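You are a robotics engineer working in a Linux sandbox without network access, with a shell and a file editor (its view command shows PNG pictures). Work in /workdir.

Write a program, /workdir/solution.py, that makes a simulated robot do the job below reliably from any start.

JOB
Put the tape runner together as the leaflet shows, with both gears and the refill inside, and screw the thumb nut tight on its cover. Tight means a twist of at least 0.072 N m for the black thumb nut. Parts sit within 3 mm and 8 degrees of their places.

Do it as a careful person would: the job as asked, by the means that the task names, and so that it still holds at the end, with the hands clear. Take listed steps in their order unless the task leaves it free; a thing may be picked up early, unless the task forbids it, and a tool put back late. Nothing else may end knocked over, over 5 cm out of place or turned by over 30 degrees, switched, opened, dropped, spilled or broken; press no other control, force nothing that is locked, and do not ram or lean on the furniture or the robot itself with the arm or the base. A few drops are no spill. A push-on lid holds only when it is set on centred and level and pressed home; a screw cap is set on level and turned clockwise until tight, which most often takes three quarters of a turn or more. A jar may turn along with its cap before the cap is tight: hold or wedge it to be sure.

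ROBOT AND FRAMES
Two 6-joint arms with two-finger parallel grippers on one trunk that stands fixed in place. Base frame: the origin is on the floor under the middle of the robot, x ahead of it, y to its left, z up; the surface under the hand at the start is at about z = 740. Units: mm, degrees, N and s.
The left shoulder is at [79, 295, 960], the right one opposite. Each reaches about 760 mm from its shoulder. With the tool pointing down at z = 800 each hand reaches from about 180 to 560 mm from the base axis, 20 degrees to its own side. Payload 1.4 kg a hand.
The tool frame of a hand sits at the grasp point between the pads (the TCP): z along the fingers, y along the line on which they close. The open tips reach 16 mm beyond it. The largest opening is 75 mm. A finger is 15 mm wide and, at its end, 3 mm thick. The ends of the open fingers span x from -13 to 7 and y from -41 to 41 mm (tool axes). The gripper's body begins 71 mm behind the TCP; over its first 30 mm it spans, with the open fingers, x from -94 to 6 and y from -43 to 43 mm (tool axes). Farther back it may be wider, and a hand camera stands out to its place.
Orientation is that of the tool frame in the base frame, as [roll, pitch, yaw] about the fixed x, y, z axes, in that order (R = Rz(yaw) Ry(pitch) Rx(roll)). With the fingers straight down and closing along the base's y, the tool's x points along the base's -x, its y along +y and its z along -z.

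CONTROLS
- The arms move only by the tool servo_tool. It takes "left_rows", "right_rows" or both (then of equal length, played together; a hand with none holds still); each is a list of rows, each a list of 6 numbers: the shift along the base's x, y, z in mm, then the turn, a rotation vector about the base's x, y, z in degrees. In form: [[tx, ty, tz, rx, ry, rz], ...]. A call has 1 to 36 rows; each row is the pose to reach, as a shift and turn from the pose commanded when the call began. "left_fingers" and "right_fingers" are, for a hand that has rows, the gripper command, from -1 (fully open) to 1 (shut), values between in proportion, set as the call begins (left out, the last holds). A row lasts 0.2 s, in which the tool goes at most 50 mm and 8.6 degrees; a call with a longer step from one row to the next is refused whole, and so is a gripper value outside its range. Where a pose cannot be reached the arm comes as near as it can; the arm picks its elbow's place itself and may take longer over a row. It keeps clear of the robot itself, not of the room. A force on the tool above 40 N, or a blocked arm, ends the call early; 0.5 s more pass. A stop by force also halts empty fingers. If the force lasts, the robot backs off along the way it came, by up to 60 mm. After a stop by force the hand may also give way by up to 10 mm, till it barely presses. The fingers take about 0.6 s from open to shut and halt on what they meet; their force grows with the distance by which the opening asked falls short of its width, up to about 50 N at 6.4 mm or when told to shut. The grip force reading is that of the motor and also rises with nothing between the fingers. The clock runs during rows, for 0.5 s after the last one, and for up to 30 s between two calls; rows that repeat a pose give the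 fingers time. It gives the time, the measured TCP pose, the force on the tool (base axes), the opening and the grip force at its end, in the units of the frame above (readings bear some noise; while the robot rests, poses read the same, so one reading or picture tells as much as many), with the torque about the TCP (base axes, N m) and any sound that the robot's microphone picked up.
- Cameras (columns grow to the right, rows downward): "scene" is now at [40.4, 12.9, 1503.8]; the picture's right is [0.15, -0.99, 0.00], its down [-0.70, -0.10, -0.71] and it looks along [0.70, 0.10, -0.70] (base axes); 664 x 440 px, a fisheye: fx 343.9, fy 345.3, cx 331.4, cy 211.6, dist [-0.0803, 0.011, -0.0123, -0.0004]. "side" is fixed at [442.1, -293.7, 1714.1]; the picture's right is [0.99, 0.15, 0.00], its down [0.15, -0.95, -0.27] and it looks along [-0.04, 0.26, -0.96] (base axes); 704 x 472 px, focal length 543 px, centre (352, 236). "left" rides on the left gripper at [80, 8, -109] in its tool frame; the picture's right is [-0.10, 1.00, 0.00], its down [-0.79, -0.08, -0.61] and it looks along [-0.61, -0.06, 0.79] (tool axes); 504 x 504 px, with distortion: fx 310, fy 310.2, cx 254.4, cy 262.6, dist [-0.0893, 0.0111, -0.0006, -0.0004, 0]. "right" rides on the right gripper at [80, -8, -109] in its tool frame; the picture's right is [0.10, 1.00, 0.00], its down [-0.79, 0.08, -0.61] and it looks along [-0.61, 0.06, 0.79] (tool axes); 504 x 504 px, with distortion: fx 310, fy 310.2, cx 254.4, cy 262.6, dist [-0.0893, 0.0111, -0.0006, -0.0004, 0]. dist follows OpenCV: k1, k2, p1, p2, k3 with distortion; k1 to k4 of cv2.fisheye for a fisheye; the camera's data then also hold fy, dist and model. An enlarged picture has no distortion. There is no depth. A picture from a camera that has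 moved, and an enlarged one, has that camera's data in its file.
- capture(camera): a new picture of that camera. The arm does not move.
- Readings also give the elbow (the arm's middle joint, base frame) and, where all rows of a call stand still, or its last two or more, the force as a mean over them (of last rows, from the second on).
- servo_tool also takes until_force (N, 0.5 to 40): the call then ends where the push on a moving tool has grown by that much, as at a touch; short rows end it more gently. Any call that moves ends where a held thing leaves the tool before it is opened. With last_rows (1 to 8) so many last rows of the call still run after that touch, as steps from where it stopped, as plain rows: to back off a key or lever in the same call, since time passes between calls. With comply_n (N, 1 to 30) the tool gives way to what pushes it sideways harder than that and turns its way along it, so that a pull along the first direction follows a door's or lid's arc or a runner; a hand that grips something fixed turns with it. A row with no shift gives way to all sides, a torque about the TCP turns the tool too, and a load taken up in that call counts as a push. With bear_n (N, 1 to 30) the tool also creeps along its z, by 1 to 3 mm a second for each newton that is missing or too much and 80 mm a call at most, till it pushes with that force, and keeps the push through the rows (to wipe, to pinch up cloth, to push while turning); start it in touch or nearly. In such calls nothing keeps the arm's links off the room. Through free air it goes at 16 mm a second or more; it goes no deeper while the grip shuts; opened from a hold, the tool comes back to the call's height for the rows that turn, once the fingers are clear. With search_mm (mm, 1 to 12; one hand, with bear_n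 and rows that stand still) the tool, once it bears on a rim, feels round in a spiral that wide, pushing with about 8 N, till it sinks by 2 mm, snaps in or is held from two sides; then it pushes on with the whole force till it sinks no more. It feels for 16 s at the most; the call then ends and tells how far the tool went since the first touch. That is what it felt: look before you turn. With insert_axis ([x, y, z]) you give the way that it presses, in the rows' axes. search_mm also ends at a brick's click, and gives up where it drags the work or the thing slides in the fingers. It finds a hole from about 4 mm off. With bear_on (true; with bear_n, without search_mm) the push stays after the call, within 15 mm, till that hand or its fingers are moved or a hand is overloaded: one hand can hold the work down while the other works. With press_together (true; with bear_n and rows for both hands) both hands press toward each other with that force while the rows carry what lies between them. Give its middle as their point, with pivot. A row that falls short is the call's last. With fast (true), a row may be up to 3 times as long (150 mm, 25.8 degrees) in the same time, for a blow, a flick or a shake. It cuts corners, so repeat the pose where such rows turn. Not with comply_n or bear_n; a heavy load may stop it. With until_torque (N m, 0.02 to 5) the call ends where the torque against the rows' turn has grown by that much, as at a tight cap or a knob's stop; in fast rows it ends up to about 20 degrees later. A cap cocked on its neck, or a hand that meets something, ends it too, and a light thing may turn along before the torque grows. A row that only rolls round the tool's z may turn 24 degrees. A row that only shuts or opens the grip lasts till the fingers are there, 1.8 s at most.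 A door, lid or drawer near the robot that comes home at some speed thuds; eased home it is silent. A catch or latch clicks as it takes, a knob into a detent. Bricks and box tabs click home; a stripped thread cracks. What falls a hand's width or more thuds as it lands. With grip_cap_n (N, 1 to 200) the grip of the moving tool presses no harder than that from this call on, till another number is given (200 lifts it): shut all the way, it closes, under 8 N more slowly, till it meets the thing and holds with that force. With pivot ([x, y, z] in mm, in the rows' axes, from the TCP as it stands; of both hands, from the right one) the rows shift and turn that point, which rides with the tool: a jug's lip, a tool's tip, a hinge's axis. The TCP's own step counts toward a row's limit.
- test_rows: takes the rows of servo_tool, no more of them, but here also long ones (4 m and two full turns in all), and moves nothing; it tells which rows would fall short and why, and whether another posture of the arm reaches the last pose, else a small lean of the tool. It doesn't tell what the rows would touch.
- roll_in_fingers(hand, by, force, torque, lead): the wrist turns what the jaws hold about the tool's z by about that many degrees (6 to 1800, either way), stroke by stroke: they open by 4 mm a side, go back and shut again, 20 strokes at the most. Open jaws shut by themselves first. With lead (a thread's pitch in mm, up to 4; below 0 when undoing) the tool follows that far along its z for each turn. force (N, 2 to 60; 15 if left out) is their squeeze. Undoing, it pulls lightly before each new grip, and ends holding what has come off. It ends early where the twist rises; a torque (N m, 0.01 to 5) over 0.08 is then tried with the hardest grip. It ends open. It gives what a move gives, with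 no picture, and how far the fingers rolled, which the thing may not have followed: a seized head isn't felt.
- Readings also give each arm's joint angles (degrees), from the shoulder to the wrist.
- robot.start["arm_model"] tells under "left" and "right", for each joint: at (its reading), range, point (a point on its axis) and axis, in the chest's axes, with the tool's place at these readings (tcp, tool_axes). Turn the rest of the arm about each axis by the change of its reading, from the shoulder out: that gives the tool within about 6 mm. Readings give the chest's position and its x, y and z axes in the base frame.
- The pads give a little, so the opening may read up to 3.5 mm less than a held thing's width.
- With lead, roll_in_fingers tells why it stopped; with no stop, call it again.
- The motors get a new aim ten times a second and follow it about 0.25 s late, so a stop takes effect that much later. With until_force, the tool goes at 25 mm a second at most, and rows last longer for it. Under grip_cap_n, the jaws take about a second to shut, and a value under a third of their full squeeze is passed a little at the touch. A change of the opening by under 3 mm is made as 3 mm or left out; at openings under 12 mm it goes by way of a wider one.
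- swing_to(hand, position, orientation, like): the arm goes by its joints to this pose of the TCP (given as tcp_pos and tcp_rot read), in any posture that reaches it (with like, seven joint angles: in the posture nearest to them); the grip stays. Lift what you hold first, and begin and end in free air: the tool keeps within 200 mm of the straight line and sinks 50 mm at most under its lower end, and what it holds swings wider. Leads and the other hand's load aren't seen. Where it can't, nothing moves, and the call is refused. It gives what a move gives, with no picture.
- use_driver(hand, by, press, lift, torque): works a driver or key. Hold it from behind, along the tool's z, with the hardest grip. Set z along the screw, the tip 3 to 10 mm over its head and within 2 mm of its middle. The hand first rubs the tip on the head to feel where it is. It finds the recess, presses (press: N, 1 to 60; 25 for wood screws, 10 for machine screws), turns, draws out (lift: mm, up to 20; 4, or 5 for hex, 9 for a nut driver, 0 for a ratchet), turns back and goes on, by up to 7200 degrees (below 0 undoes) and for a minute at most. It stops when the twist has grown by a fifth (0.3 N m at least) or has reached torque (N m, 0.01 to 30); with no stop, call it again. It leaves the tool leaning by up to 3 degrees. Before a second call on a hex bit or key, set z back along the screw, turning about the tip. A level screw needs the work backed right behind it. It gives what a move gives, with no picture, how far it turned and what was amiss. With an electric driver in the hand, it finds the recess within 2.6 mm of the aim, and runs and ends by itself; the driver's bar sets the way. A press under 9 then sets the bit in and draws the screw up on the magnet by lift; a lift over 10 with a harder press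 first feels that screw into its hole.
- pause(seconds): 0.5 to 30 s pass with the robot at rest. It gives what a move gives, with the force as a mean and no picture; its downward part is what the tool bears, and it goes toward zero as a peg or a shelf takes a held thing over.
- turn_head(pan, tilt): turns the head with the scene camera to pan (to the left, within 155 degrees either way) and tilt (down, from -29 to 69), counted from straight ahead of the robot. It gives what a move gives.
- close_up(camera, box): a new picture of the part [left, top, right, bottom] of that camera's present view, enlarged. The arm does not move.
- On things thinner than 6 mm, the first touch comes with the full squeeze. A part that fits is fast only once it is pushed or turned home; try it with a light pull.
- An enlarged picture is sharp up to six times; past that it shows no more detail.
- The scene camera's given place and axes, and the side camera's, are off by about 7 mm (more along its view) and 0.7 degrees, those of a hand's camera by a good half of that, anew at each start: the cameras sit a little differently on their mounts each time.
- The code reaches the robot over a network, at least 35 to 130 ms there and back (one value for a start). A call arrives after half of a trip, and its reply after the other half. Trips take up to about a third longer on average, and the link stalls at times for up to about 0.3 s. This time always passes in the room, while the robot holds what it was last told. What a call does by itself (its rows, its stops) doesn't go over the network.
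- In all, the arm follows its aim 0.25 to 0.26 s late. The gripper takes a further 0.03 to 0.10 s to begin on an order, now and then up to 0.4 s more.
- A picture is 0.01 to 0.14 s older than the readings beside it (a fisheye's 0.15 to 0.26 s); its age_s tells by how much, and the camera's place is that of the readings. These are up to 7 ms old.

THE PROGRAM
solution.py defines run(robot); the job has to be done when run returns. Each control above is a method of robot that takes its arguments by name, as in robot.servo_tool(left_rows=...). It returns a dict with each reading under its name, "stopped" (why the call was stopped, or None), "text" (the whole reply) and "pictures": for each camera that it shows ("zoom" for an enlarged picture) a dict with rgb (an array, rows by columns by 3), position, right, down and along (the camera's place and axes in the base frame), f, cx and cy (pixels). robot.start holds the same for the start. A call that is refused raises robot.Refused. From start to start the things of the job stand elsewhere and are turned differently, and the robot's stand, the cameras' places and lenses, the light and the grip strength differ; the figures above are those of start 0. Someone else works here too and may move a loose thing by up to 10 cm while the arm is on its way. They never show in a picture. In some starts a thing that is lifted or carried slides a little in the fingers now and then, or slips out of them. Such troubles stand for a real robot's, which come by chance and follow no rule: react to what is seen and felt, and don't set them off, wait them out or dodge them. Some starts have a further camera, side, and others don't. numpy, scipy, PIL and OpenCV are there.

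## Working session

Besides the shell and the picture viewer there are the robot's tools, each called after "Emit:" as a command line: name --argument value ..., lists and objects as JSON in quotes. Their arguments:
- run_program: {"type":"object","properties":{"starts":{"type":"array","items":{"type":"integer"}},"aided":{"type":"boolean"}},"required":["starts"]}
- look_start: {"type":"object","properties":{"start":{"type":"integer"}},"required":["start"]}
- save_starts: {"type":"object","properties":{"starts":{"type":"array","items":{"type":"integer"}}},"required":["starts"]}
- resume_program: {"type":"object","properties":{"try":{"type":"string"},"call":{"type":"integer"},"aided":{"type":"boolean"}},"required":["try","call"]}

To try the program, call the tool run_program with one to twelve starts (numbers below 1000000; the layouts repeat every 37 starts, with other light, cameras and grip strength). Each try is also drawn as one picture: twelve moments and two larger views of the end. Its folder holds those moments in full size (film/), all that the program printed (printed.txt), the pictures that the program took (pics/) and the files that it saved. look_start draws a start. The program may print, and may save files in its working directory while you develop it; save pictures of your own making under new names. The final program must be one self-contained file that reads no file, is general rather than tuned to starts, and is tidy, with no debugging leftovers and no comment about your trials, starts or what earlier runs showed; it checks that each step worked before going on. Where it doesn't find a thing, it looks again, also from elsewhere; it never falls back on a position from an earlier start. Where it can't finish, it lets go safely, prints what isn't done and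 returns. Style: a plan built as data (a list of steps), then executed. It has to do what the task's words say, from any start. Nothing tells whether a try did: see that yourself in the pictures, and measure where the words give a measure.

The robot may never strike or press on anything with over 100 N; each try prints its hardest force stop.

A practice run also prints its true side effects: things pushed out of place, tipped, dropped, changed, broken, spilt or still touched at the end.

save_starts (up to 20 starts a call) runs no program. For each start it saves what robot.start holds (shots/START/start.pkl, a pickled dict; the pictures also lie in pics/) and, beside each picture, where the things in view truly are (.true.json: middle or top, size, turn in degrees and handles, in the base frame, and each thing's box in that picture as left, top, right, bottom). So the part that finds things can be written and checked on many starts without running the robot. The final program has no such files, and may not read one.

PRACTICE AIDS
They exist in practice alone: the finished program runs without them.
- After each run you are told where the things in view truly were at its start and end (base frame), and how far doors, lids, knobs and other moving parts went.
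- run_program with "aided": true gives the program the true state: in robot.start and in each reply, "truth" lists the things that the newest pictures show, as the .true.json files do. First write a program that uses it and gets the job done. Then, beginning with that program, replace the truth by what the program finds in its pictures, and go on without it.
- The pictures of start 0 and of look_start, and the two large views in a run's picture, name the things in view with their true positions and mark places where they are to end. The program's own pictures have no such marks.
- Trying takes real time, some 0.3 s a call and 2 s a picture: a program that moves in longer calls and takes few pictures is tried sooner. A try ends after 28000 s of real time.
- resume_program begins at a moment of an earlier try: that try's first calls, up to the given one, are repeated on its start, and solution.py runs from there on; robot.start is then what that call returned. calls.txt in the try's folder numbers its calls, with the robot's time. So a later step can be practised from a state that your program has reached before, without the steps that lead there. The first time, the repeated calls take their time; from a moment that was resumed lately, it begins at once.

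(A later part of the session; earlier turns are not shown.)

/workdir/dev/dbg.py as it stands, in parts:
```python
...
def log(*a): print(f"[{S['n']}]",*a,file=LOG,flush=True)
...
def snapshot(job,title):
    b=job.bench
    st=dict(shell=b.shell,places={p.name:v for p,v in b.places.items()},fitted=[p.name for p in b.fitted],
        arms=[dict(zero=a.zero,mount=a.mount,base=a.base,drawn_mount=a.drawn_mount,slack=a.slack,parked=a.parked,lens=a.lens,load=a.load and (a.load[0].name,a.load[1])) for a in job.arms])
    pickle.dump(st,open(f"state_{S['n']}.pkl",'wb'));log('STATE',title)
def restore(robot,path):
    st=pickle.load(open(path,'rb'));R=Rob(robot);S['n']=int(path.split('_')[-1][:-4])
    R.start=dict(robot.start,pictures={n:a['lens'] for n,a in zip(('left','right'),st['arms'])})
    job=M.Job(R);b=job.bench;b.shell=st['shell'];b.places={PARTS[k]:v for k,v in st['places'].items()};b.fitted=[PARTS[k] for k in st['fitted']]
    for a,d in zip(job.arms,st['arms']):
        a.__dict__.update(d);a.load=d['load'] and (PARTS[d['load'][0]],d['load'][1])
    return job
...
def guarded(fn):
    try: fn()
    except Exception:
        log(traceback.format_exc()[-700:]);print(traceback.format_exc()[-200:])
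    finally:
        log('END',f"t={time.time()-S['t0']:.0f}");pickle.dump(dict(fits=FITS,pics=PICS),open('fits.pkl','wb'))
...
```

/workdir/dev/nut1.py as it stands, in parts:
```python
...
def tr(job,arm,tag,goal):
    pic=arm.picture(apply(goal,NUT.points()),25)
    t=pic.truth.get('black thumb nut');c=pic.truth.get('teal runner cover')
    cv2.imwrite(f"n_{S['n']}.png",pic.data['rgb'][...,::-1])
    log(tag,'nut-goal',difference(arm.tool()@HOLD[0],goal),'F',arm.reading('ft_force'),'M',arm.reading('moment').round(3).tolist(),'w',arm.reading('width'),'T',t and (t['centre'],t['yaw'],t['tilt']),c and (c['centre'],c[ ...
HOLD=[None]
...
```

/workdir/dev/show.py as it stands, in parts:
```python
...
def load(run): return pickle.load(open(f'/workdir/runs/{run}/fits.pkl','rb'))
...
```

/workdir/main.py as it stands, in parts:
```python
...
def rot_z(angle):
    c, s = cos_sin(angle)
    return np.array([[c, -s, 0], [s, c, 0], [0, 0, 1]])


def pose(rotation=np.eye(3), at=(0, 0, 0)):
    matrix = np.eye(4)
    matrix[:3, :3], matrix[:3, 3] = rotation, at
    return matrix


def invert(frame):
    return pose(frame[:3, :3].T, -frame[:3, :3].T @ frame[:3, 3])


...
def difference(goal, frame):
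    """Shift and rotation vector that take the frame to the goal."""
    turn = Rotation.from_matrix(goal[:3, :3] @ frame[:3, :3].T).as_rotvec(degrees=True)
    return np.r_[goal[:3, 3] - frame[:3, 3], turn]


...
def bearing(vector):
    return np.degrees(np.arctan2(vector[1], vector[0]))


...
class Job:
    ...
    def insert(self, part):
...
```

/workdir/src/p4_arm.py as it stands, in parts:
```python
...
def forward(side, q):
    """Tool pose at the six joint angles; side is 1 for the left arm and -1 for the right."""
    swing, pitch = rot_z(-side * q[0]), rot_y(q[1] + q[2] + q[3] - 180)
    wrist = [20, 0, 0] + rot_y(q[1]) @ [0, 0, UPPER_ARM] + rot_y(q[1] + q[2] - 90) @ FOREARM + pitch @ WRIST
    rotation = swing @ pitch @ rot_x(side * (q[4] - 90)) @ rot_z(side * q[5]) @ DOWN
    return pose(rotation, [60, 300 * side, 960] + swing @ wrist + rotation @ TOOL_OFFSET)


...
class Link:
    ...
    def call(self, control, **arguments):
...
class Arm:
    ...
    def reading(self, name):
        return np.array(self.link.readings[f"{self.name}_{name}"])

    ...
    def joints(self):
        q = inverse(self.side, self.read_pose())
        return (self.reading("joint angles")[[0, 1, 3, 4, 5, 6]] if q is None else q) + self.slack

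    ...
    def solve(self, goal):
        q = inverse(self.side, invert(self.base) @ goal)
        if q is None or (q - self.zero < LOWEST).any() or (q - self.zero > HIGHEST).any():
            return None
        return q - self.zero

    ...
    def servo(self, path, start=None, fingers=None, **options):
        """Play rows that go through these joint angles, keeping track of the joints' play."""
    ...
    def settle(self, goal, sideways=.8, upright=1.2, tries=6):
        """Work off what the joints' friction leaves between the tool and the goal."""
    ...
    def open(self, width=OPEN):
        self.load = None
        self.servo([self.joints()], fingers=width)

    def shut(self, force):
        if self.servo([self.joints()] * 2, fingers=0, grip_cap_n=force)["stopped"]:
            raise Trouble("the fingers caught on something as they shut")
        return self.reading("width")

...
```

```bash
cd /workdir; python3 - <<'E'
import pickle,numpy as np,main as M
np.set_printoptions(precision=2,suppress=True,linewidth=200,sign=' ',floatmode='fixed')
D=pickle.load(open('runs/024_start49/lag.pkl','rb'))
for (t,qc,qm,F,Mo),(_,pc,pm,_,_) in zip(D[1:],D):
    print(f'{t:4s}','dq',' '.join(f'{v:6.2f}' for v in qm-pm),'| e',' '.join(f'{v:5.2f}' for v in qc-qm),'|',' '.join(f'{v:4.1f}' for v in M.difference(M.forward(-1,qm),M.forward(-1,qc))[:3]),'| Mz',Mo[2],'Fz',F[2])
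E
```

```text
up   dq   0.10   0.14  -5.17   5.13   0.11   0.10 | e -0.00  0.65 -1.45  1.32  0.10  0.10 |  1.1  1.0 -0.8 | Mz 0.06 Fz -1.2
home dq   1.75  -3.63   7.44   6.54  -8.24 -95.61 | e  0.17 -0.33  0.04  0.21  0.22 -0.02 |  0.6 -0.6 -2.8 | Mz -0.07 Fz -0.9
fwd  dq  -0.29   0.85  -1.96  -2.42  -0.05  21.79 | e  0.39  0.21 -0.75  0.70  0.44  0.40 |  1.8 -1.5 -1.6 | Mz 0.05 Fz -0.9
fwd  dq  -0.14   1.64  -3.82  -0.91   1.31  21.92 | e  0.19 -0.01  0.32  0.01  0.49  0.34 |  1.4  0.5  1.2 | Mz 0.06 Fz -0.2
fwd  dq  -0.41   0.24  -0.22  -2.34   2.41  21.55 | e  0.06  0.93 -1.74  1.25  0.39  0.27 |  0.4  0.8  0.4 | Mz 0.1 Fz -0.6
fwd  dq  -0.63   1.05  -2.04  -0.17   3.11  20.95 | e  0.03  0.49 -0.85  0.78  0.21  0.49 |  1.0  0.7  0.5 | Mz 0.05 Fz -1.0
fwd  dq  -0.63   0.41  -0.12  -0.02   3.32  21.20 | e -0.06 -0.15 -0.26  0.52  0.04  0.35 |  0.4  0.7 -2.4 | Mz 0.08 Fz -0.6
fwd  dq  -0.65  -0.61   0.57   0.99   3.34  21.13 | e -0.06 -0.50  1.07 -0.30 -0.34  0.37 |  1.7  0.4  0.2 | Mz 0.04 Fz -0.1
fwd  dq  -0.52  -0.89   2.19   1.11   2.08  21.47 | e -0.05 -0.98  1.55 -0.57 -0.05  0.34 |  0.9  0.8 -1.8 | Mz 0.01 Fz -0.2
fwd  dq  -0.44  -0.62   0.91   2.74   1.37  21.71 | e  0.10 -1.81  3.46 -1.79  0.03  0.44 |  2.1  0.4 -0.5 | Mz 0.05 Fz 0.1
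back dq   0.38   0.41  -0.57  -2.84  -0.61 -21.38 | e  0.01 -0.77  1.21 -0.48 -0.80  0.01 |  2.2 -1.5 -1.7 | Mz -0.06 Fz -1.7
back dq   0.33   1.43  -2.58  -0.80  -2.47 -21.22 | e  0.19 -0.84  1.13 -0.52 -0.71 -0.21 |  2.4 -2.8 -2.5 | Mz -0.05 Fz -0.8
back dq   0.60   1.06  -2.73   0.16  -3.10 -21.23 | e  0.25 -0.93  1.96 -0.84 -0.57 -0.14 |  3.7 -2.1  0.4 | Mz -0.03 Fz -0.2
back dq   0.68  -0.69   1.74  -1.05  -3.25 -21.35 | e  0.28 -0.02 -0.25  0.49 -0.48  0.15 |  3.2 -2.7 -1.3 | Mz -0.06 Fz -1.3
back dq   0.43  -0.76   1.01   0.71  -3.40 -21.05 | e  0.52  0.13 -0.12  0.41 -0.00  0.02 |  4.1 -2.8  0.6 | Mz -0.08 Fz 0.0
back dq   0.77  -0.63   2.14   1.08  -2.39 -21.53 | e  0.29 -0.42  0.02  0.43  0.08  0.08 |  2.1 -1.5 -3.6 | Mz -0.06 Fz -0.1
back dq   0.22  -1.84   3.04   1.73  -1.23 -21.92 | e  0.41  0.01 -0.27  0.30 -0.05  0.15 |  2.5 -3.0 -1.1 | Mz -0.07 Fz 0.0
back dq   0.08  -0.21   1.08   2.85  -0.52 -22.03 | e  0.40 -1.18  1.41 -0.62  0.30 -0.04 |  1.8 -2.0 -4.1 | Mz -0.06 Fz -1.0
fwd  dq   0.11   0.25  -1.40  -2.92   0.21  21.68 | e  0.22 -0.03  0.06  0.37  0.26  0.49 |  2.4  0.2 -0.1 | Mz 0.07 Fz -0.9
fwd  dq  -0.09   0.74  -0.88  -2.60   1.29  22.11 | e -0.03  0.65 -1.81  1.37  0.32  0.24 | -0.6  0.9 -2.4 | Mz 0.03 Fz -0.1
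fwd  dq  -0.51   2.03  -4.94   0.34   2.50  21.38 | e -0.05 -0.20  0.85 -0.07  0.14  0.33 |  1.8  2.2  1.9 | Mz 0.05 Fz -0.2
fwd  dq  -0.74   0.67  -0.56  -0.82   2.73  21.23 | e  0.01 -0.26  0.26  0.11  0.34  0.28 |  0.3  1.0 -1.2 | Mz 0.0 Fz -0.2
fwd  dq  -0.56  -0.46   0.63  -0.58   3.65  21.06 | e -0.14 -0.02  0.10  0.41 -0.17  0.28 |  1.3  1.6  0.2 | Mz 0.07 Fz -0.7
fwd  dq  -0.79  -0.35   1.02   0.88   2.77  21.32 | e -0.00 -0.64  0.98 -0.30  0.02  0.11 |  0.8  0.6 -1.3 | Mz 0.05 Fz -0.5
fwd  dq  -0.32  -1.05   2.59   0.79   2.67  21.56 | e -0.20 -0.95  1.05 -0.26 -0.27 -0.02 |  0.1  1.2 -3.8 | Mz 0.06 Fz -1.1
fwd  dq  -0.36  -1.17   1.97   2.17   1.47  21.69 | e -0.13 -1.24  1.91 -0.90 -0.30  0.10 |  0.6  0.8 -2.4 | Mz 0.11 Fz -1.5
back dq   0.10   1.75  -4.09  -0.60  -1.10 -21.55 | e  0.06 -1.53  3.18 -1.82 -0.65 -0.15 |  2.6 -1.2  0.4 | Mz -0.11 Fz 0.0
back dq   0.32   1.02  -1.63  -1.76  -2.37 -21.46 | e  0.25 -1.18  2.14 -0.90 -0.65 -0.12 |  3.9 -2.3 -1.1 | Mz -0.06 Fz -1.1
back dq   0.78   0.79  -1.84  -0.24  -2.83 -21.23 | e  0.13 -1.01  2.07 -0.83 -0.78 -0.05 |  3.7 -1.6  0.2 | Mz 0.0 Fz -0.9
back dq   0.61  -0.09  -0.57   0.21  -3.47 -21.01 | e  0.23 -0.69  2.17 -0.76 -0.46 -0.10 |  4.8 -0.7  3.4 | Mz -0.1 Fz -0.1
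back dq   0.65  -1.19   3.63  -0.68  -3.08 -21.16 | e  0.25 -0.11 -0.31  0.56 -0.30 -0.12 |  2.5 -2.0 -2.3 | Mz -0.06 Fz -1.8
back dq   0.44  -0.97   1.14   1.89  -2.51 -21.70 | e  0.36 -0.32  0.82 -0.24 -0.11  0.11 |  3.3 -2.0  0.8 | Mz -0.1 Fz -1.3
back dq   0.15  -1.27   3.04   1.41  -1.54 -21.72 | e  0.54 -0.47  0.53 -0.05  0.07 -0.02 |  3.3 -3.3 -1.8 | Mz -0.07 Fz -1.1
back dq   0.19  -0.86   1.78   2.52  -0.42 -22.57 | e  0.42 -1.01  1.50 -0.63  0.32  0.34 |  2.7 -1.5 -2.3 | Mz -0.05 Fz 0.2
mid  dq  -1.18   3.31  -6.48  -6.68   6.72  86.60 | e -0.02  0.28 -0.95  0.78  0.36  0.45 | -0.3  0.8 -1.8 | Mz 0.04 Fz -0.4
in   dq   0.11 -13.39  26.60 -13.32   0.02   0.21 | e  0.12 -0.09 -0.64  0.93  0.38  0.49 |  0.7  0.1 -3.5 | Mz 0.01 Fz -0.3
z    dq  -0.04   0.00   0.02  -0.02  -0.01  -0.04 | e  0.16 -0.15 -0.79  1.13  0.39  0.53 |  0.9 -0.2 -4.6 | Mz 0.02 Fz -0.6
z    dq   0.08  -0.07   0.10   0.17   0.05   0.17 | e  0.08 -0.13 -1.01  1.15  0.33  0.36 | -0.4 -0.3 -5.4 | Mz 0.05 Fz -1.0
z    dq  -0.05   0.06  -0.24   0.18  -0.01  -0.05 | e  0.13 -0.25 -0.90  1.15  0.34  0.41 |  0.1 -0.5 -5.9 | Mz 0.01 Fz 0.0
z    dq  -0.02  -0.05  -0.14   0.19  -0.00  -0.02 | e  0.15 -0.25 -0.89  1.15  0.34  0.42 |  0.2 -0.6 -5.9 | Mz 0.0 Fz -3.3
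z    dq   0.01  -0.17   0.12   0.15   0.02   0.01 | e  0.13 -0.13 -1.14  1.18  0.33  0.41 | -0.5 -0.9 -6.0 | Mz -0.01 Fz -2.2
z    dq   0.06   0.08  -0.37   0.28   0.01   0.06 | e  0.07 -0.27 -0.91  1.08  0.32  0.34 | -0.5 -0.2 -6.1 | Mz 0.04 Fz -1.0
z    dq  -0.19  -0.03  -0.35   0.40  -0.11  -0.09 | e  0.25 -0.29 -0.69  0.87  0.43  0.43 |  0.4 -1.2 -5.3 | Mz 0.01 Fz 0.1
z    dq   0.11   0.01  -0.37   0.25   0.09   0.01 | e  0.14 -0.35 -0.45  0.81  0.34  0.42 |  0.6 -0.2 -4.8 | Mz 0.03 Fz -0.6
z    dq  -0.00   0.02  -0.29   0.27  -0.00  -0.00 | e  0.15 -0.41 -0.30  0.72  0.34  0.42 |  0.8 -0.1 -4.7 | Mz 0.02 Fz -1.3
z    dq   0.00  -0.00  -0.01   0.02   0.00   0.00 | e  0.14 -0.46 -0.43  0.89  0.34  0.42 |  0.8 -0.1 -5.6 | Mz 0.04 Fz -1.0
z    dq  -0.02  -0.11  -0.12   0.13  -0.02  -0.01 | e  0.16 -0.39 -0.45  0.95  0.36  0.43 |  1.1  0.1 -5.2 | Mz 0.0 Fz -0.5
z    dq   0.05   0.05  -0.20   0.25   0.02   0.05 | e  0.11 -0.49 -0.39  0.88  0.34  0.38 |  0.7  0.3 -5.7 | Mz 0.03 Fz -0.6
z    dq   0.00   0.00   0.00   0.00   0.00   0.00 | e  0.11 -0.44 -0.25  0.70  0.34  0.38 |  0.7  0.3 -4.7 | Mz 0.03 Fz -0.6
z    dq   0.00  -0.13   0.22  -0.19   0.00   0.10 | e  0.11 -0.27 -0.33  0.70  0.34  0.28 |  0.7  0.3 -3.6 | Mz 0.0 Fz -1.4
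z    dq   0.08   0.11  -0.09   0.08   0.01  -0.02 | e  0.03 -0.33 -0.09  0.43  0.33  0.31 |  0.2  0.7 -3.1 | Mz 0.05 Fz 0.3
z    dq  -0.11  -0.13   0.52  -0.39  -0.00  -0.01 | e  0.14 -0.15 -0.48  0.64  0.33  0.32 |  0.3 -0.4 -3.3 | Mz 0.02 Fz 0.4
z    dq  -0.00   0.08  -0.11   0.03  -0.00  -0.00 | e  0.15 -0.18 -0.23  0.43  0.33  0.32 |  0.5 -0.3 -2.5 | Mz 0.05 Fz 0.0
z    dq  -0.01  -0.01   0.06  -0.15  -0.01  -0.00 | e  0.16 -0.12 -0.17  0.40  0.34  0.33 |  0.8 -0.1 -1.7 | Mz -0.01 Fz -0.1
z    dq   0.00  -0.01  -0.03   0.04   0.00   0.00 | e  0.16 -0.06 -0.01  0.18  0.34  0.33 |  0.8 -0.1 -0.5 | Mz -0.01 Fz 0.3
z    dq  -0.06  -0.05   0.48  -0.43  -0.01  -0.06 | e  0.22  0.04 -0.36  0.43  0.35  0.40 |  0.8 -0.9 -1.2 | Mz 0.01 Fz -0.4
z    dq   0.08   0.05   0.09  -0.04   0.03   0.08 | e  0.15  0.04 -0.32  0.29  0.33  0.32 |  0.1 -0.6 -1.0 | Mz 0.0 Fz -0.4
z    dq  -0.02  -0.02   0.01  -0.19  -0.03  -0.01 | e  0.17  0.12 -0.20  0.29  0.36  0.34 |  0.8 -0.2  0.1 | Mz -0.01 Fz -0.2
z    dq   0.00   0.02   0.04  -0.05   0.00   0.00 | e  0.17  0.16 -0.12  0.17  0.36  0.34 |  0.9 -0.2  0.8 | Mz -0.01 Fz -0.1
z    dq   0.11  -0.04   0.68  -0.64   0.00   0.01 | e  0.06  0.25 -0.67  0.63  0.36  0.33 | -0.1  0.2 -0.8 | Mz 0.01 Fz 0.6
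z    dq  -0.19   0.10  -0.62   0.43  -0.03  -0.09 | e  0.25 -0.01 -0.43  0.74  0.38  0.42 |  1.6 -0.5 -1.9 | Mz -0.02 Fz -0.9
z    dq   0.07  -0.05  -0.39   0.44   0.01   0.07 | e  0.18 -0.12 -0.42  0.85  0.37  0.35 |  1.4  0.2 -2.8 | Mz 0.0 Fz 0.0
z    dq   0.08  -0.06  -0.09   0.44   0.05   0.07 | e  0.10 -0.21 -0.74  0.96  0.32  0.27 |  0.0 -0.1 -4.9 | Mz 0.01 Fz -0.3
z    dq  -0.02  -0.16  -0.41   0.47  -0.03  -0.12 | e  0.11 -0.18 -0.76  1.05  0.35  0.38 |  0.4  0.1 -4.8 | Mz 0.04 Fz -2.0
z    dq  -0.09   0.12  -0.16   0.04   0.00   0.01 | e  0.20 -0.17 -0.17  0.45  0.35  0.37 |  1.1 -0.4 -2.1 | Mz 0.02 Fz 1.3
z    dq   0.02  -0.05   0.69  -0.74  -0.01   0.02 | e  0.19  0.03 -0.45  0.63  0.36  0.36 |  0.9 -0.3 -1.7 | Mz 0.05 Fz -0.2
z    dq  -0.02   0.04  -0.05  -0.18  -0.03  -0.01 | e  0.21  0.15 -0.01  0.27  0.39  0.37 |  1.7  0.1  1.2 | Mz -0.02 Fz 0.2
z    dq   0.08  -0.00   0.39  -0.60   0.09   0.09 | e  0.13  0.32 -0.03  0.33  0.30  0.29 |  2.0  0.9  2.5 | Mz 0.05 Fz 0.5
x    dq   0.00  -0.01  -0.01   0.02   0.00   0.00 | e  0.10  0.46 -0.27  0.43  0.30  0.26 |  1.4  0.9  2.6 | Mz 0.03 Fz 0.7
x    dq  -0.03   0.03  -0.00  -0.02  -0.01  -0.03 | e  0.09  0.57 -0.53  0.58  0.30  0.26 |  1.1  0.7  2.4 | Mz 0.03 Fz 0.9
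x    dq   0.05   0.17  -0.31  -0.06  -0.03  -0.04 | e  0.01  0.53 -0.48  0.77  0.33  0.27 |  1.4  1.9  2.3 | Mz 0.06 Fz -0.5
x    dq  -0.09   0.14  -0.11   0.07   0.01   0.01 | e  0.07  0.52 -0.63  0.82  0.31  0.23 |  1.3  1.2  1.6 | Mz 0.0 Fz -0.3
x    dq  -0.04   0.14  -0.17   0.03  -0.01  -0.04 | e  0.08  0.53 -0.73  0.92  0.31  0.24 |  1.3  1.0  1.2 | Mz -0.02 Fz -0.5
x    dq   0.01  -0.02  -0.13   0.15   0.00   0.01 | e  0.04  0.68 -0.86  0.90  0.30  0.20 |  0.8  1.1  1.8 | Mz -0.02 Fz 0.4
x    dq  -0.11   0.22  -0.41   0.10  -0.01  -0.01 | e  0.11  0.61 -0.72  0.93  0.31  0.17 |  1.7  1.0  1.8 | Mz -0.01 Fz 0.2
x    dq   0.03   0.02  -0.09   0.06   0.01   0.03 | e  0.11  0.45 -0.36  0.74  0.31  0.17 |  2.1  1.3  2.0 | Mz 0.02 Fz 0.9
x    dq  -0.01  -0.01   0.05  -0.04  -0.00  -0.01 | e  0.15  0.32 -0.15  0.65  0.32  0.21 |  2.6  1.2  2.0 | Mz 0.01 Fz 0.6
x    dq   0.07   0.03   0.23  -0.06   0.04   0.07 | e  0.11  0.16 -0.11  0.58  0.28  0.18 |  2.0  1.2  0.8 | Mz -0.02 Fz 0.5
x    dq   0.01  -0.02   0.06  -0.04   0.00   0.01 | e  0.14  0.04  0.08  0.50  0.29  0.20 |  2.4  1.2  0.7 | Mz 0.02 Fz 0.4
x    dq   0.00  -0.09   0.97  -0.36  -0.05  -0.11 | e  0.17 -0.00 -0.63  0.74  0.34  0.34 |  0.4 -0.5 -2.7 | Mz 0.02 Fz -0.2
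x    dq   0.05  -0.03   0.03  -0.00   0.01   0.05 | e  0.15 -0.11 -0.40  0.62  0.34  0.33 |  0.6 -0.2 -2.6 | Mz -0.01 Fz 0.0
x    dq   0.00   0.00   0.00   0.00   0.00   0.00 | e  0.19 -0.24 -0.14  0.49  0.35  0.36 |  1.2 -0.2 -2.6 | Mz -0.01 Fz 0.4
x    dq   0.00   0.00   0.00   0.00   0.00   0.00 | e  0.22 -0.38  0.11  0.37  0.35  0.39 |  1.7 -0.2 -2.6 | Mz -0.02 Fz -0.4
x    dq   0.05  -0.21   0.58  -0.18   0.03   0.04 | e  0.21 -0.31 -0.21  0.43  0.33  0.38 |  0.7 -0.9 -3.4 | Mz 0.01 Fz 0.5
x    dq   0.02  -0.01   0.01  -0.01   0.00   0.02 | e  0.22 -0.43  0.02  0.32  0.33  0.40 |  1.1 -0.8 -3.4 | Mz 0.04 Fz -0.8
x    dq  -0.01  -0.18   0.34  -0.16  -0.00  -0.01 | e  0.27 -0.38 -0.07  0.36  0.33  0.44 |  1.2 -1.2 -3.4 | Mz 0.03 Fz -0.2
x    dq   0.07  -0.07   0.18  -0.01   0.02   0.07 | e  0.23 -0.45  0.01  0.25  0.32  0.40 |  0.8 -1.1 -3.6 | Mz 0.04 Fz -0.1
y    dq   0.00   0.01   0.01  -0.02   0.00   0.00 | e  0.27 -0.36 -0.18  0.35  0.32  0.45 |  0.8 -1.6 -3.7 | Mz 0.02 Fz 0.1
y    dq   0.00   0.00   0.00   0.00   0.00   0.00 | e  0.32 -0.27 -0.36  0.43  0.33  0.50 |  0.8 -2.1 -3.8 | Mz 0.0 Fz 0.4
y    dq   0.07  -0.01  -0.09   0.00  -0.00   0.07 | e  0.30 -0.16 -0.45  0.51  0.34  0.47 |  0.8 -1.8 -3.3 | Mz 0.04 Fz -0.7
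y    dq   0.00  -0.01  -0.01   0.02   0.00   0.00 | e  0.34 -0.06 -0.62  0.58  0.35  0.52 |  0.8 -2.3 -3.2 | Mz 0.05 Fz -0.2
y    dq   0.09  -0.02   0.03  -0.02   0.01   0.09 | e  0.30  0.05 -0.83  0.68  0.34  0.47 |  0.3 -2.2 -3.2 | Mz 0.05 Fz -1.1
y    dq   0.01   0.08  -0.35   0.07  -0.02   0.02 | e  0.33  0.06 -0.66  0.70  0.37  0.50 |  1.2 -1.8 -2.4 | Mz 0.03 Fz -0.9
y    dq   0.06   0.00  -0.26   0.06  -0.02   0.06 | e  0.32  0.15 -0.58  0.73  0.39  0.49 |  1.7 -1.2 -1.3 | Mz 0.04 Fz 0.4
y    dq  -0.02  -0.10   0.13  -0.14  -0.02  -0.02 | e  0.29  0.15 -0.53  0.78  0.40  0.46 |  1.9 -0.7 -1.1 | Mz 0.05 Fz 0.2
y    dq  -0.23  -0.00   0.08  -0.07  -0.00  -0.03 | e  0.47  0.06 -0.43  0.77  0.40  0.44 |  3.0 -1.8 -1.4 | Mz -0.01 Fz 1.4
y    dq   0.20   0.04  -0.14   0.10   0.00   0.00 | e  0.22 -0.07 -0.11  0.58  0.39  0.39 |  2.1  0.2 -1.1 | Mz 0.03 Fz -0.7
y    dq  -0.10  -0.07   0.44  -0.17   0.02  -0.00 | e  0.27 -0.09 -0.36  0.66  0.36  0.34 |  1.6 -0.8 -2.4 | Mz 0.0 Fz 0.0
y    dq   0.04   0.13  -0.22   0.19   0.02   0.03 | e  0.19 -0.31  0.03  0.39  0.33  0.27 |  1.4 -0.1 -2.5 | Mz 0.02 Fz -0.1
y    dq  -0.04  -0.19   0.53  -0.24   0.01  -0.04 | e  0.19 -0.22 -0.32  0.54  0.32  0.26 |  0.7 -0.6 -3.1 | Mz -0.03 Fz 0.1
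y    dq   0.00   0.01   0.01  -0.02   0.00   0.00 | e  0.14 -0.31 -0.15  0.48  0.31  0.22 |  0.7 -0.1 -3.2 | Mz -0.02 Fz 0.3
y    dq  -0.10   0.10  -0.15   0.17  -0.09  -0.00 | e  0.19 -0.50  0.18  0.23  0.39  0.17 |  0.9 -0.2 -3.3 | Mz 0.04 Fz 0.1
y    dq  -0.03  -0.14   0.38  -0.24  -0.00  -0.03 | e  0.17 -0.45 -0.03  0.39  0.39  0.15 |  0.5 -0.2 -3.8 | Mz 0.01 Fz -1.0
y    dq   0.01  -0.01   0.07  -0.06   0.00   0.01 | e  0.12 -0.53  0.07  0.36  0.38  0.10 |  0.4  0.3 -4.0 | Mz 0.03 Fz 0.0
y    dq  -0.02  -0.23   0.28  -0.05  -0.00  -0.02 | e  0.09 -0.38 -0.04  0.33  0.38  0.07 |  0.0  0.3 -3.3 | Mz -0.05 Fz 0.1
y    dq   0.00   0.14  -0.24   0.20   0.01   0.00 | e  0.04 -0.61  0.37  0.05  0.36  0.02 |  0.0  0.8 -3.4 | Mz 0.03 Fz -0.5
```

```bash
cd /workdir; cat > dev/nut4.py <<'E'
from nut1 import *
def go(robot,path):
    job=restore(robot,path);b=job.bench;arm=job.arms[1]
    y0,rng,centre,HOLD[0]=pickle.load(open('/workdir/runs/020_start49/nutinfo.pkl','rb'))
    tool=invert(HOLD[0]);y0-=10
    at=lambda y,z:pose(rot_z(y),centre+[0,0,z])@tool
    q=lambda y,z:arm.solve(at(y,z))
    arm.load=None
    y=bearing((arm.tool()@HOLD[0])[:,0]);y=y0-(y0-y)%360
    z=2
    for stroke in range(9):
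        arm.servo([q(y,z+4)]*3+[q(yy,z+5) for yy in np.linspace(y,y0,23)[1:]]+[q(y0,z)],fingers=36)
        log('  ret',difference(at(y0,z),arm.tool()))
        arm.settle(at(y0,z),1.3,1.5,8)
        arm.shut(20)
        tr(job,arm,f'shut',pose(rot_z(y0),centre))
        snapshot(job,'shut')
        y=y0;n=4 if stroke<3 else 8
        for k in range(n):
            start=arm.joints()*.6+.4*q(y,z-1.5)
            r=arm.servo([q(y-d,z-1.5) for d in np.linspace(0,176/n,24//n+1)[1:]],start);y-=176/n
            tr(job,arm,f'turn {y0-y:.0f}',pose(rot_z(y),centre))
        z=max(0,z-.39)
    snapshot(job,'end')
def run(robot): guarded(lambda:go(robot,'/workdir/runs/022_start49/state_421.pkl'))
E
cat > solution.py <<'E'
import sys; sys.path.insert(0,'/workdir/dev')
from nut4 import run
E
```

```text
(no output)
```

Emit:
resume_program --try "022_start49" --call 421 --aided true

```text
start 49: the program ran to its end; ended at 657 s after 144 calls; force stops 0; side effects: tr cover is still touched; tr nut is still touched; picture: runs/025_start49/film.png
truly, at the start (base frame, mm): large red gear middle [412.0, -50.0, 756.0], turned 179.0 degrees; small blue gear middle [452.0, -300.0, 747.0], turned 23.0 degrees; tape refill middle [499.0, 215.0, 754.0], turned -151.0 degrees; teal runner cover middle [557.0, -253.0, 758.0], turned -74.0 degrees; black thumb nut middle [446.0, -120.0, 754.0], turned -70.0 degrees; runner parts board middle [445.0, -20.0, 747.0], turned -90.0 degrees; grey runner shell middle [480.0, -24.0, 762.0], turned -90.0 degrees
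truly, at the end (base frame, mm): tape refill middle [462.0, 26.0, 765.0], turned -32.0 degrees; teal runner cover middle [455.0, 30.0, 765.0], turned -32.0 degrees; black thumb nut middle [431.0, 45.0, 777.0], turned 100.0 degrees; grey runner shell middle [455.0, 30.0, 767.0], turned -32.0 degrees; runner parts board middle [444.0, -20.0, 747.0], turned -90.0 degrees; tape runner leaflet middle [733.0, 91.0, 873.0], turned -95.0 degrees
line 49, in g
    r=f(*a,**k)
  File "/workdir/main.py", line 661, in nudge
    raise Trouble(f"the {self.name} arm is at the end of its reach")
main.Trouble: the right arm is at the end of its reach
```

```bash
cd /workdir; grep -v "HOLD\|STATE" runs/025_start49/dbg.txt | sed 's/nut-goal//; s/  */ /g; s/\.0,/,/g; s/\.0\]/]/g' | cut -c1-170
```

```text
[422] ret [-3.9 -0.2 -2.3 -0.3 0.3 0.3]
[425] settle [ 0.1 -1.1 -0. -0.2 0.1 -0.1]
[426] shut 20.3
[427] shut [-1.5 0.1 1.1 -0.1 0.1 0.3] F [-11.1 -8.6 -1. ] M [0.03, -0.11, 0] w 20.3 T ([480, 4, 776], 17, 0) ([480, -24, 761], -89.0)
[429] turn 44 [-1.4 3. 2.4 -0.3 -0.3 0.8] F [-10. -8.3 1.7] M [0.08, -0.03, 0.09] w 20.2 T ([479, 5, 777], -27, 0) ([479, -23, 762], -91.0)
[431] turn 88 [-0.1 1. 1.7 0.1 -0.2 0.3] F [-11.8 -7.5 -0.1] M [-0.03, -0.13, 0.04] w 20.2 T ([479, 4, 776], -70, 0) ([479, -24, 761], -90.0)
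[433] turn 132 [ 1. 1.3 0.5 0.1 -0.3 0.2] F [-0.6 -1.4 0.1] M [0.06, -0.04, 0.06] w 19.8 T ([479, 5, 776], -112, 0) ([479, -23, 760], -90.0)
[435] turn 176 [ 0.5 1.2 1.2 0. -0.3 0.1] F [7.9 5.1 0.7] M [-0.03, 0, 0.04] w 19.8 T ([479, 5, 775], -157, 0) ([479, -23, 760], -90.0)
[436] ret [0.4 5.2 2.3 0.4 0.2 1.1]
[438] settle [-0.7 -0.2 -0.1 -0.1 0.2 0. ]
[439] shut 19.8
[440] shut [ 0.3 0.1 1.4 0. -0.1 0.1] F [-0.3 -0.2 0.4] M [0.03, -0.02, -0.01] w 19.8 T ([479, 5, 775], -156, 0) ([479, -23, 761], -90.0)
[442] turn 44 [-2. 1.2 0.5 0.2 -0.2 0.7] F [-4.3 -3.4 -0.5] M [-0.01, 0.08, 0.07] w 19.8 T ([479, 5, 775], 161, 0) ([479, -23, 760], -90.0)
[444] turn 88 [-2.3 1.5 0.6 -0. -0.3 0.4] F [-4. -3.3 1.6] M [-0.04, 0.01, 0.1] w 19.8 T ([479, 5, 775], 116, 0) ([479, -23, 760], -90.0)
[446] turn 132 [-0.7 1.1 1.2 0.2 -0.4 0.6] F [5.8 4.7 1.6] M [-0.2, 0.07, 0.06] w 19.8 T ([480, 5, 776], 73, 0) ([479, -23, 761], -91.0)
[448] turn 176 [ 0.8 1.9 0.9 0.4 -0.4 -0.5] F [-2.8 -1.6 0.4] M [-0.07, 0.02, 0.09] w 20.0 T ([481, 5, 775], 27, 0) ([480, -23, 761], -91.0)
[449] ret [-1.1 2.9 1.2 -0.3 0.4 1. ]
[451] settle [-0.3 0.8 0.5 0. 0.2 -0.1]
[452] shut 20.3
[453] shut [ 0.2 -0.1 0. -0.3 0.2 0.3] F [-3.4 -3.8 -0.2] M [0.05, -0.01, -0.02] w 20.3 T ([480, 4, 775], 27, 0) ([480, -24, 761], -91.0)
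[455] turn 44 [-0.9 1.3 0.6 -0.1 -0.4 1.1] F [-3.4 -2.1 -0.3] M [-0.05, -0.03, 0.06] w 20.2 T ([480, 5, 776], -16, 1) ([479, -23, 761], -90.0)
[457] turn 88 [-0.1 1.2 0.3 0.2 -0.6 0.6] F [2.6 2.3 1. ] M [-0.18, 0, 0.08] w 20.2 T ([480, 4, 775], -62, 1) ([480, -23, 761], -92.0)
[459] turn 132 [ 0.9 0.9 -0.1 0.2 -0.7 0.4] F [-7.4 -5. 1. ] M [-0.11, -0.11, 0.01] w 20.0 T ([480, 4, 775], -107, 1) ([479, -23, 761], -91.0)
[461] turn 176 [-1. 2.1 -0.2 0.6 -0.6 -0.3] F [-8. -7.1 -0.4] M [0.15, -0.02, 0.11] w 20.0 T ([480, 4, 775], -152, 1) ([479, -23, 761], -91.0)
[462] ret [-1.2 5.4 0.6 0.2 0.9 1. ]
[466] settle [ 1.1 -0.6 0.8 0.1 -0.3 -0.2]
[467] shut 20.2
[468] shut [-1.2 0.6 -0.6 -0.1 0.2 0.2] F [2.3 1.5 2.1] M [0, 0.01, -0.01] w 20.2 T ([480, 4, 775], -152, 0) ([479, -25, 760], -90.0)
[470] turn 22 [-0.4 2.1 0.7 0.3 -0.3 0.8] F [10.2 7.6 -0.1] M [-0.09, 0.13, 0.11] w 20.2 T ([480, 4, 775], -174, 0) ([480, -25, 760], -90.0)
[472] turn 44 [-0.1 1.4 -0.3 0.5 -0.2 1. ] F [-10.5 -8.4 1.2] M [-0.01, -0.08, 0.08] w 20.2 T ([480, 4, 775], 164, 0) ([479, -24, 761], -91.0)
[474] turn 66 [ 1.6 1.7 0.8 0.7 -0.4 -0.1] F [10.3 8. 1.2] M [-0.11, 0.1, 0.1] w 20.2 T ([481, 4, 774], 140, 0) ([480, -24, 760], -91.0)
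[476] turn 88 [ 1.8 1.3 0.2 0.8 -0.3 0.5] F [-2.7 -2.4 0.5] M [-0.12, -0.01, 0.08] w 20.0 T ([481, 4, 775], 119, 0) ([479, -24, 761], -91.0)
[478] turn 110 [ 1.8 0.6 -0.7 0.6 -0.4 0. ] F [-9.7 -6.4 -0.2] M [0.09, -0.09, 0.11] w 19.8 T ([481, 4, 774], 95, 0) ([480, -24, 760], -91.0)
[480] turn 132 [ 2.7 0.9 1. 0.9 -1.2 0.4] F [11.7 8.4 0.9] M [-0.34, 0.14, 0.2] w 19.8 T ([481, 4, 775], 73, 0) ([480, -24, 761], -91.0)
[482] turn 154 [ 1.2 -0.4 0.1 1.4 -0.2 0.5] F [-8.8 -8.1 0.4] M [-0.05, -0.16, 0.35] w 19.8 T ([481, 4, 775], 52, 1) ([480, -23, 761], -92.0)
[484] turn 176 [-0.9 1.1 0. 1.4 0. -0.4] F [-0.1 -0.3 1.4] M [-0.09, 0.01, 0.21] w 21.1 T ([481, 4, 775], 47, 1) ([480, -23, 761], -91.0)
[485] ret [ 6. -1.2 0. -1.5 2.3 1.7]
[488] settle [-1. 0.1 0.7 -0.2 0.2 0. ]
[489] shut 21.1
[490] shut [ 1.5 -2.4 -0.2 -0.2 -0.1 -0. ] F [2.3 3.7 2.5] M [0, -0.03, -0.02] w 21.1 T ([481, 2, 774], 48, 0) ([480, -25, 760], -91.0)
[492] turn 22 [ 1. -1.3 -0.2 -0.1 0.2 1.2] F [-3.3 -1.2 0.5] M [0.06, -0.01, 0.19] w 19.8 T ([481, 2, 774], 47, 0) ([480, -25, 760], -91.0)
[494] turn 44 [ 0.9 2.1 -0.8 0.4 0.2 1.1] F [-11.4 -8. -0.2] M [0.1, -0.09, 0.29] w 21.0 T ([481, 2, 774], 44, 0) ([480, -25, 760], -91.0)
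[496] turn 66 [ 3.1 1.3 0.2 0.8 -0.3 -0.2] F [9.7 8.7 0.7] M [-0.09, 0.01, 0.24] w 19.8 T ([481, 2, 774], 44, 0) ([480, -25, 760], -91.0)
[498] turn 88 [ 5.2 1.9 0.4 1. -0.8 0.5] F [1.8 1.4 1.2] M [0.01, 0.04, 0.26] w 20.8 T ([481, 2, 774], 41, 0) ([480, -25, 760], -91.0)
[500] turn 110 [10. 2.4 0.5 1.6 -1.3 -1. ] F [4.5 2.8 0.7] M [-0.09, 0.02, 0.17] w 19.2 T ([481, 2, 774], 41, 0) ([480, -25, 760], -91.0)
[501] STOP stopped in row 3 (right hand): the held thing left the tool; the commanded pose is now the measured one
[502] turn 132 [19.3 1.3 4.5 2.1 -3.2 -1.6] F [0.4 1.6 0.2] M [0.07, -0.07, 0.02] w 0.2 T ([479, 2, 774], 43, 0) ([479, -25, 760], -89.0)
[504] turn 154 [15.2 -1.6 3.9 0.8 -2.7 -0.8] F [12.9 8.5 1.3] M [-0.08, 0.08, 0] w 0.2 T ([479, 2, 774], 44, 0) ([479, -25, 760], -88.0)
[506] turn 176 [12.2 -4.3 3.5 0.6 -2.3 -0.8] F [-2.8 -4.9 1.3] M [0.08, -0.04, 0.1] w 0.2 T ([478, 3, 775], 44, 1) ([479, -25, 761], -88.0)
[507] ret [ 9.9 4.7 -3.4 1.1 6. 0.5]
[515] settle [-2.8 -1.4 -1.3 -0.5 0.6 -0.1]
[516] shut 0.0
[517] shut [-4.1 -3.2 0.6 -0.8 0.6 -0.5] F [-2.8 -2.4 6.1] M [-0.03, -0.05, 0.01] w 0.0 T ([468, 26, 779], 72, 10) ([483, 4, 764], -60.0)
[519] turn 22 [-3.4 -1.3 0.7 0. 0.2 0.7] F [-8.9 -6.2 5.1] M [-0.01, -0.14, -0.01] w 0.0 T ([468, 26, 779], 72, 10) ([483, 4, 764], -60.0)
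[521] turn 44 [-1.6 0.8 1.2 1.4 0. 0.4] F [2.4 1.4 8. ] M [-0.14, 0.03, 0.07] w 0.0 T ([468, 26, 779], 72, 10) ([483, 4, 764], -60.0)
[523] turn 66 [ 0.4 2. 1.2 1.6 -1.1 0.1] F [7.2 3.7 7.4] M [-0.12, 0.03, 0.05] w 0.0 T ([468, 26, 779], 72, 10) ([483, 4, 764], -60.0)
[525] turn 88 [ 1.3 2.2 0.9 1.6 -0.7 0.3] F [-2.4 -3.6 6.3] M [-0.08, 0.09, 0.09] w 0.0 T ([468, 26, 779], 72, 10) ([483, 4, 764], -60.0)
[527] turn 110 [ 2.3 0.5 0.8 1.8 -1.1 0.2] F [-5.8 -4.8 8.2] M [0.03, -0.01, 0.13] w 0.0 T ([468, 26, 779], 72, 10) ([483, 4, 764], -60.0)
[529] turn 132 [ 1.9 -0.5 1. 1.8 -0.8 0. ] F [ 0.6 0.5 10.3] M [-0.02, 0.13, 0.07] w 0.0 T ([468, 27, 779], 72, 10) ([483, 4, 764], -60.0)
[531] turn 154 [ 0.9 -1.4 1. 1.6 -0.5 -0. ] F [8. 2.6 9.2] M [-0.07, 0.09, 0.14] w 0.0 T ([468, 27, 779], 72, 10) ([483, 4, 764], -60.0)
[533] turn 176 [-0.8 -2.7 0.7 1.3 -0.2 -0.3] F [8. 2.3 9.2] M [-0.08, 0.12, 0.1] w 0.0 T ([468, 27, 779], 72, 10) ([483, 4, 764], -60.0)
[534] ret [-17. -17.8 -2.9 -3.2 9.4 0.3]
[542] settle [-2. -4.3 0.2 -1. 0.6 -0.4]
[543] shut 0.0
[544] shut [ 7.8 -6.2 0.1 -0.4 -1. -0.5] F [0.8 1.5 6.8] M [0.03, -0.16, 0.01] w 0.0 T ([473, 30, 781], 50, 6) ([475, 3, 765], -82.0)
[546] turn 22 [ 7.6 -4.6 0.4 2.8 -0.1 0.7] F [6.3 3. 7.6] M [-0.1, -0.12, 0.06] w 0.0 T ([473, 30, 781], 50, 5) ([475, 3, 765], -82.0)
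[548] turn 44 [ 7.8 -3.4 1.3 5.8 -0.1 -0.2] F [11. 5. 8.5] M [0, 0.05, 0.15] w 0.0 T ([472, 30, 781], 50, 5) ([475, 3, 765], -82.0)
[550] turn 66 [ 8.2 -4.3 0.9 6.3 -0.6 -0.9] F [7.8 2.6 7.5] M [-0.11, -0.1, 0.07] w 0.0 T ([472, 30, 781], 50, 5) ([475, 3, 765], -82.0)
[552] turn 88 [ 8.1 -4.8 1. 6.6 -1.1 -1. ] F [8.3 0.4 9.3] M [0.01, 0, 0.08] w 0.0 T ([472, 30, 781], 50, 5) ([475, 3, 765], -82.0)
[554] turn 110 [ 7.7 -6. 1.1 6.9 -1.4 -1.5] F [9.4 1.2 8.4] M [-0.05, -0.08, 0.08] w 0.0 T ([472, 30, 781], 50, 5) ([474, 3, 765], -82.0)
[556] turn 132 [ 6.4 -7.4 0.8 7. -1.6 -1.9] F [10. -0.5 10.6] M [-0.12, -0.06, 0.11] w 0.0 T ([472, 30, 781], 50, 5) ([474, 3, 765], -82.0)
[558] turn 154 [ 3.8 -7.7 -0. 6.5 -1.9 -1.9] F [ 0.1 -8.5 10.4] M [0.03, -0.15, 0.12] w 0.0 T ([472, 30, 781], 50, 5) ([474, 3, 765], -82.0)
[560] turn 176 [ 1. -6.8 0.7 6.9 -1.9 -2. ] F [12.3 -2.5 10.6] M [-0.08, 0.06, 0.09] w 0.0 T ([472, 30, 781], 50, 5) ([474, 3, 765], -82.0)
[561] ret [ 44.6 -66.9 -4.6 -11.9 22.2 -3.5]
[565] TROUBLE the right arm is at the end of its reach
[565] robot): guarded(lambda:go(robot,'/workdir/runs/022_start49/state_421.pkl'))
 ~~^^^^^^^^^^^^^^^^^^^^^^^^^^^^^^^^^^^^^^^^^^^^^^^^^
 File "/workdir/dev/nut4.py", line 14, in go
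 arm.settle(at(y0,z),1.3,1.5,8)
 ~~~~~~~~~~^^^^^^^^^^^^^^^^^^^^
 File "/workdir/dev/dbg.py", line 49, in g
 r=f(*a,**k)
 File "/workdir/main.py", line 670, in settle
 self.nudge(np.clip(.85 * gap, -5, 5))
 ~~~~~~~~~~^^^^^^^^^^^^^^^^^^^^^^^^^^^
 File "/workdir/dev/dbg.py", line 49, in g
 r=f(*a,**k)
 File "/workdir/main.py", line 661, in nudge
 raise Trouble(f"the {self.name} arm is at the end of its reach")
main.Trouble: the right arm is at the end of its reach

[565] END t=801
```

```bash
cd /workdir; cat > dev/nut5.py <<'E'
from nut1 import *
def go(robot,path):
    job=restore(robot,path);b=job.bench;arm=job.arms[1]
    y0,rng,centre,HOLD[0]=pickle.load(open('/workdir/runs/020_start49/nutinfo.pkl','rb'))
    tool=invert(HOLD[0]);y0-=10
    at=lambda y,z:pose(rot_z(y),centre+[0,0,z])@tool
    q=lambda y,z:arm.solve(at(y,z))
    arm.load=None;y=y0-88;z=1
    for force,n in ((12,8),(16,4),(22,4),(50,9)):
        arm.servo([q(y,z+2)]*3+[q(yy,z+3) for yy in np.linspace(y,y0,23)[1:]]+[q(y0,z+1)],fingers=36)
        arm.settle(at(y0,z+1),1.,1.2,8)
        arm.shut(force);y=y0
        for k in range(n):
            start=arm.joints()*.5+.5*q(y,z)
            r=arm.servo([q(y-8,z)]*4,start);y-=8
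            if k==0 and force==12: log(r['text']);log(list(r))
            ms=[arm.reading('moment')[2]]
            for i in range(2): job.link.call('pause',seconds=.5);ms.append(arm.reading('moment')[2])
            tr(job,arm,f'F{force} g{arm.reading("gripper_force")} turn {y0-y:.0f} {np.array(ms)*100}',pose(rot_z(y),centre))
def run(robot): guarded(lambda:go(robot,'/workdir/runs/025_start49/state_468.pkl'))
E
cat > solution.py <<'E'
import sys; sys.path.insert(0,'/workdir/dev')
from nut5 import run
E
sed -n 474,480p runs/025_start49/calls.txt; ls runs/025_start49/*.pkl
```

```text
474 567.0 s close_up
475 568.2 s servo_tool
476 568.2 s close_up
477 569.4 s servo_tool
478 569.5 s close_up
479 570.7 s servo_tool
480 570.7 s close_up
runs/025_start49/fits.pkl
runs/025_start49/state_427.pkl
runs/025_start49/state_440.pkl
runs/025_start49/state_453.pkl
runs/025_start49/state_468.pkl
runs/025_start49/state_490.pkl
runs/025_start49/state_517.pkl
runs/025_start49/state_544.pkl
```

Emit:
resume_program --try "025_start49" --call 476 --aided true

```text
start 49: the program ran to its end; ended at 704 s after 129 calls; force stops 0; side effects: tr nut is still touched; picture: runs/026_start49/film.png
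truly, at the start (base frame, mm): large red gear middle [412.0, -50.0, 756.0], turned 179.0 degrees; small blue gear middle [452.0, -300.0, 747.0], turned 23.0 degrees; tape refill middle [499.0, 215.0, 754.0], turned -151.0 degrees; teal runner cover middle [557.0, -253.0, 758.0], turned -74.0 degrees; black thumb nut middle [446.0, -120.0, 754.0], turned -70.0 degrees; runner parts board middle [445.0, -20.0, 747.0], turned -90.0 degrees; grey runner shell middle [480.0, -24.0, 762.0], turned -90.0 degrees
truly, at the end (base frame, mm): tape refill middle [478.0, -30.0, 760.0], turned -95.0 degrees; teal runner cover middle [479.0, -23.0, 760.0], turned -92.0 degrees; black thumb nut middle [481.0, 5.0, 774.0], turned 17.0 degrees; grey runner shell middle [480.0, -23.0, 762.0], turned -92.0 degrees; runner parts board middle [445.0, -20.0, 747.0], turned -90.0 degrees; tape runner leaflet middle [733.0, 91.0, 873.0], turned -95.0 degrees
```

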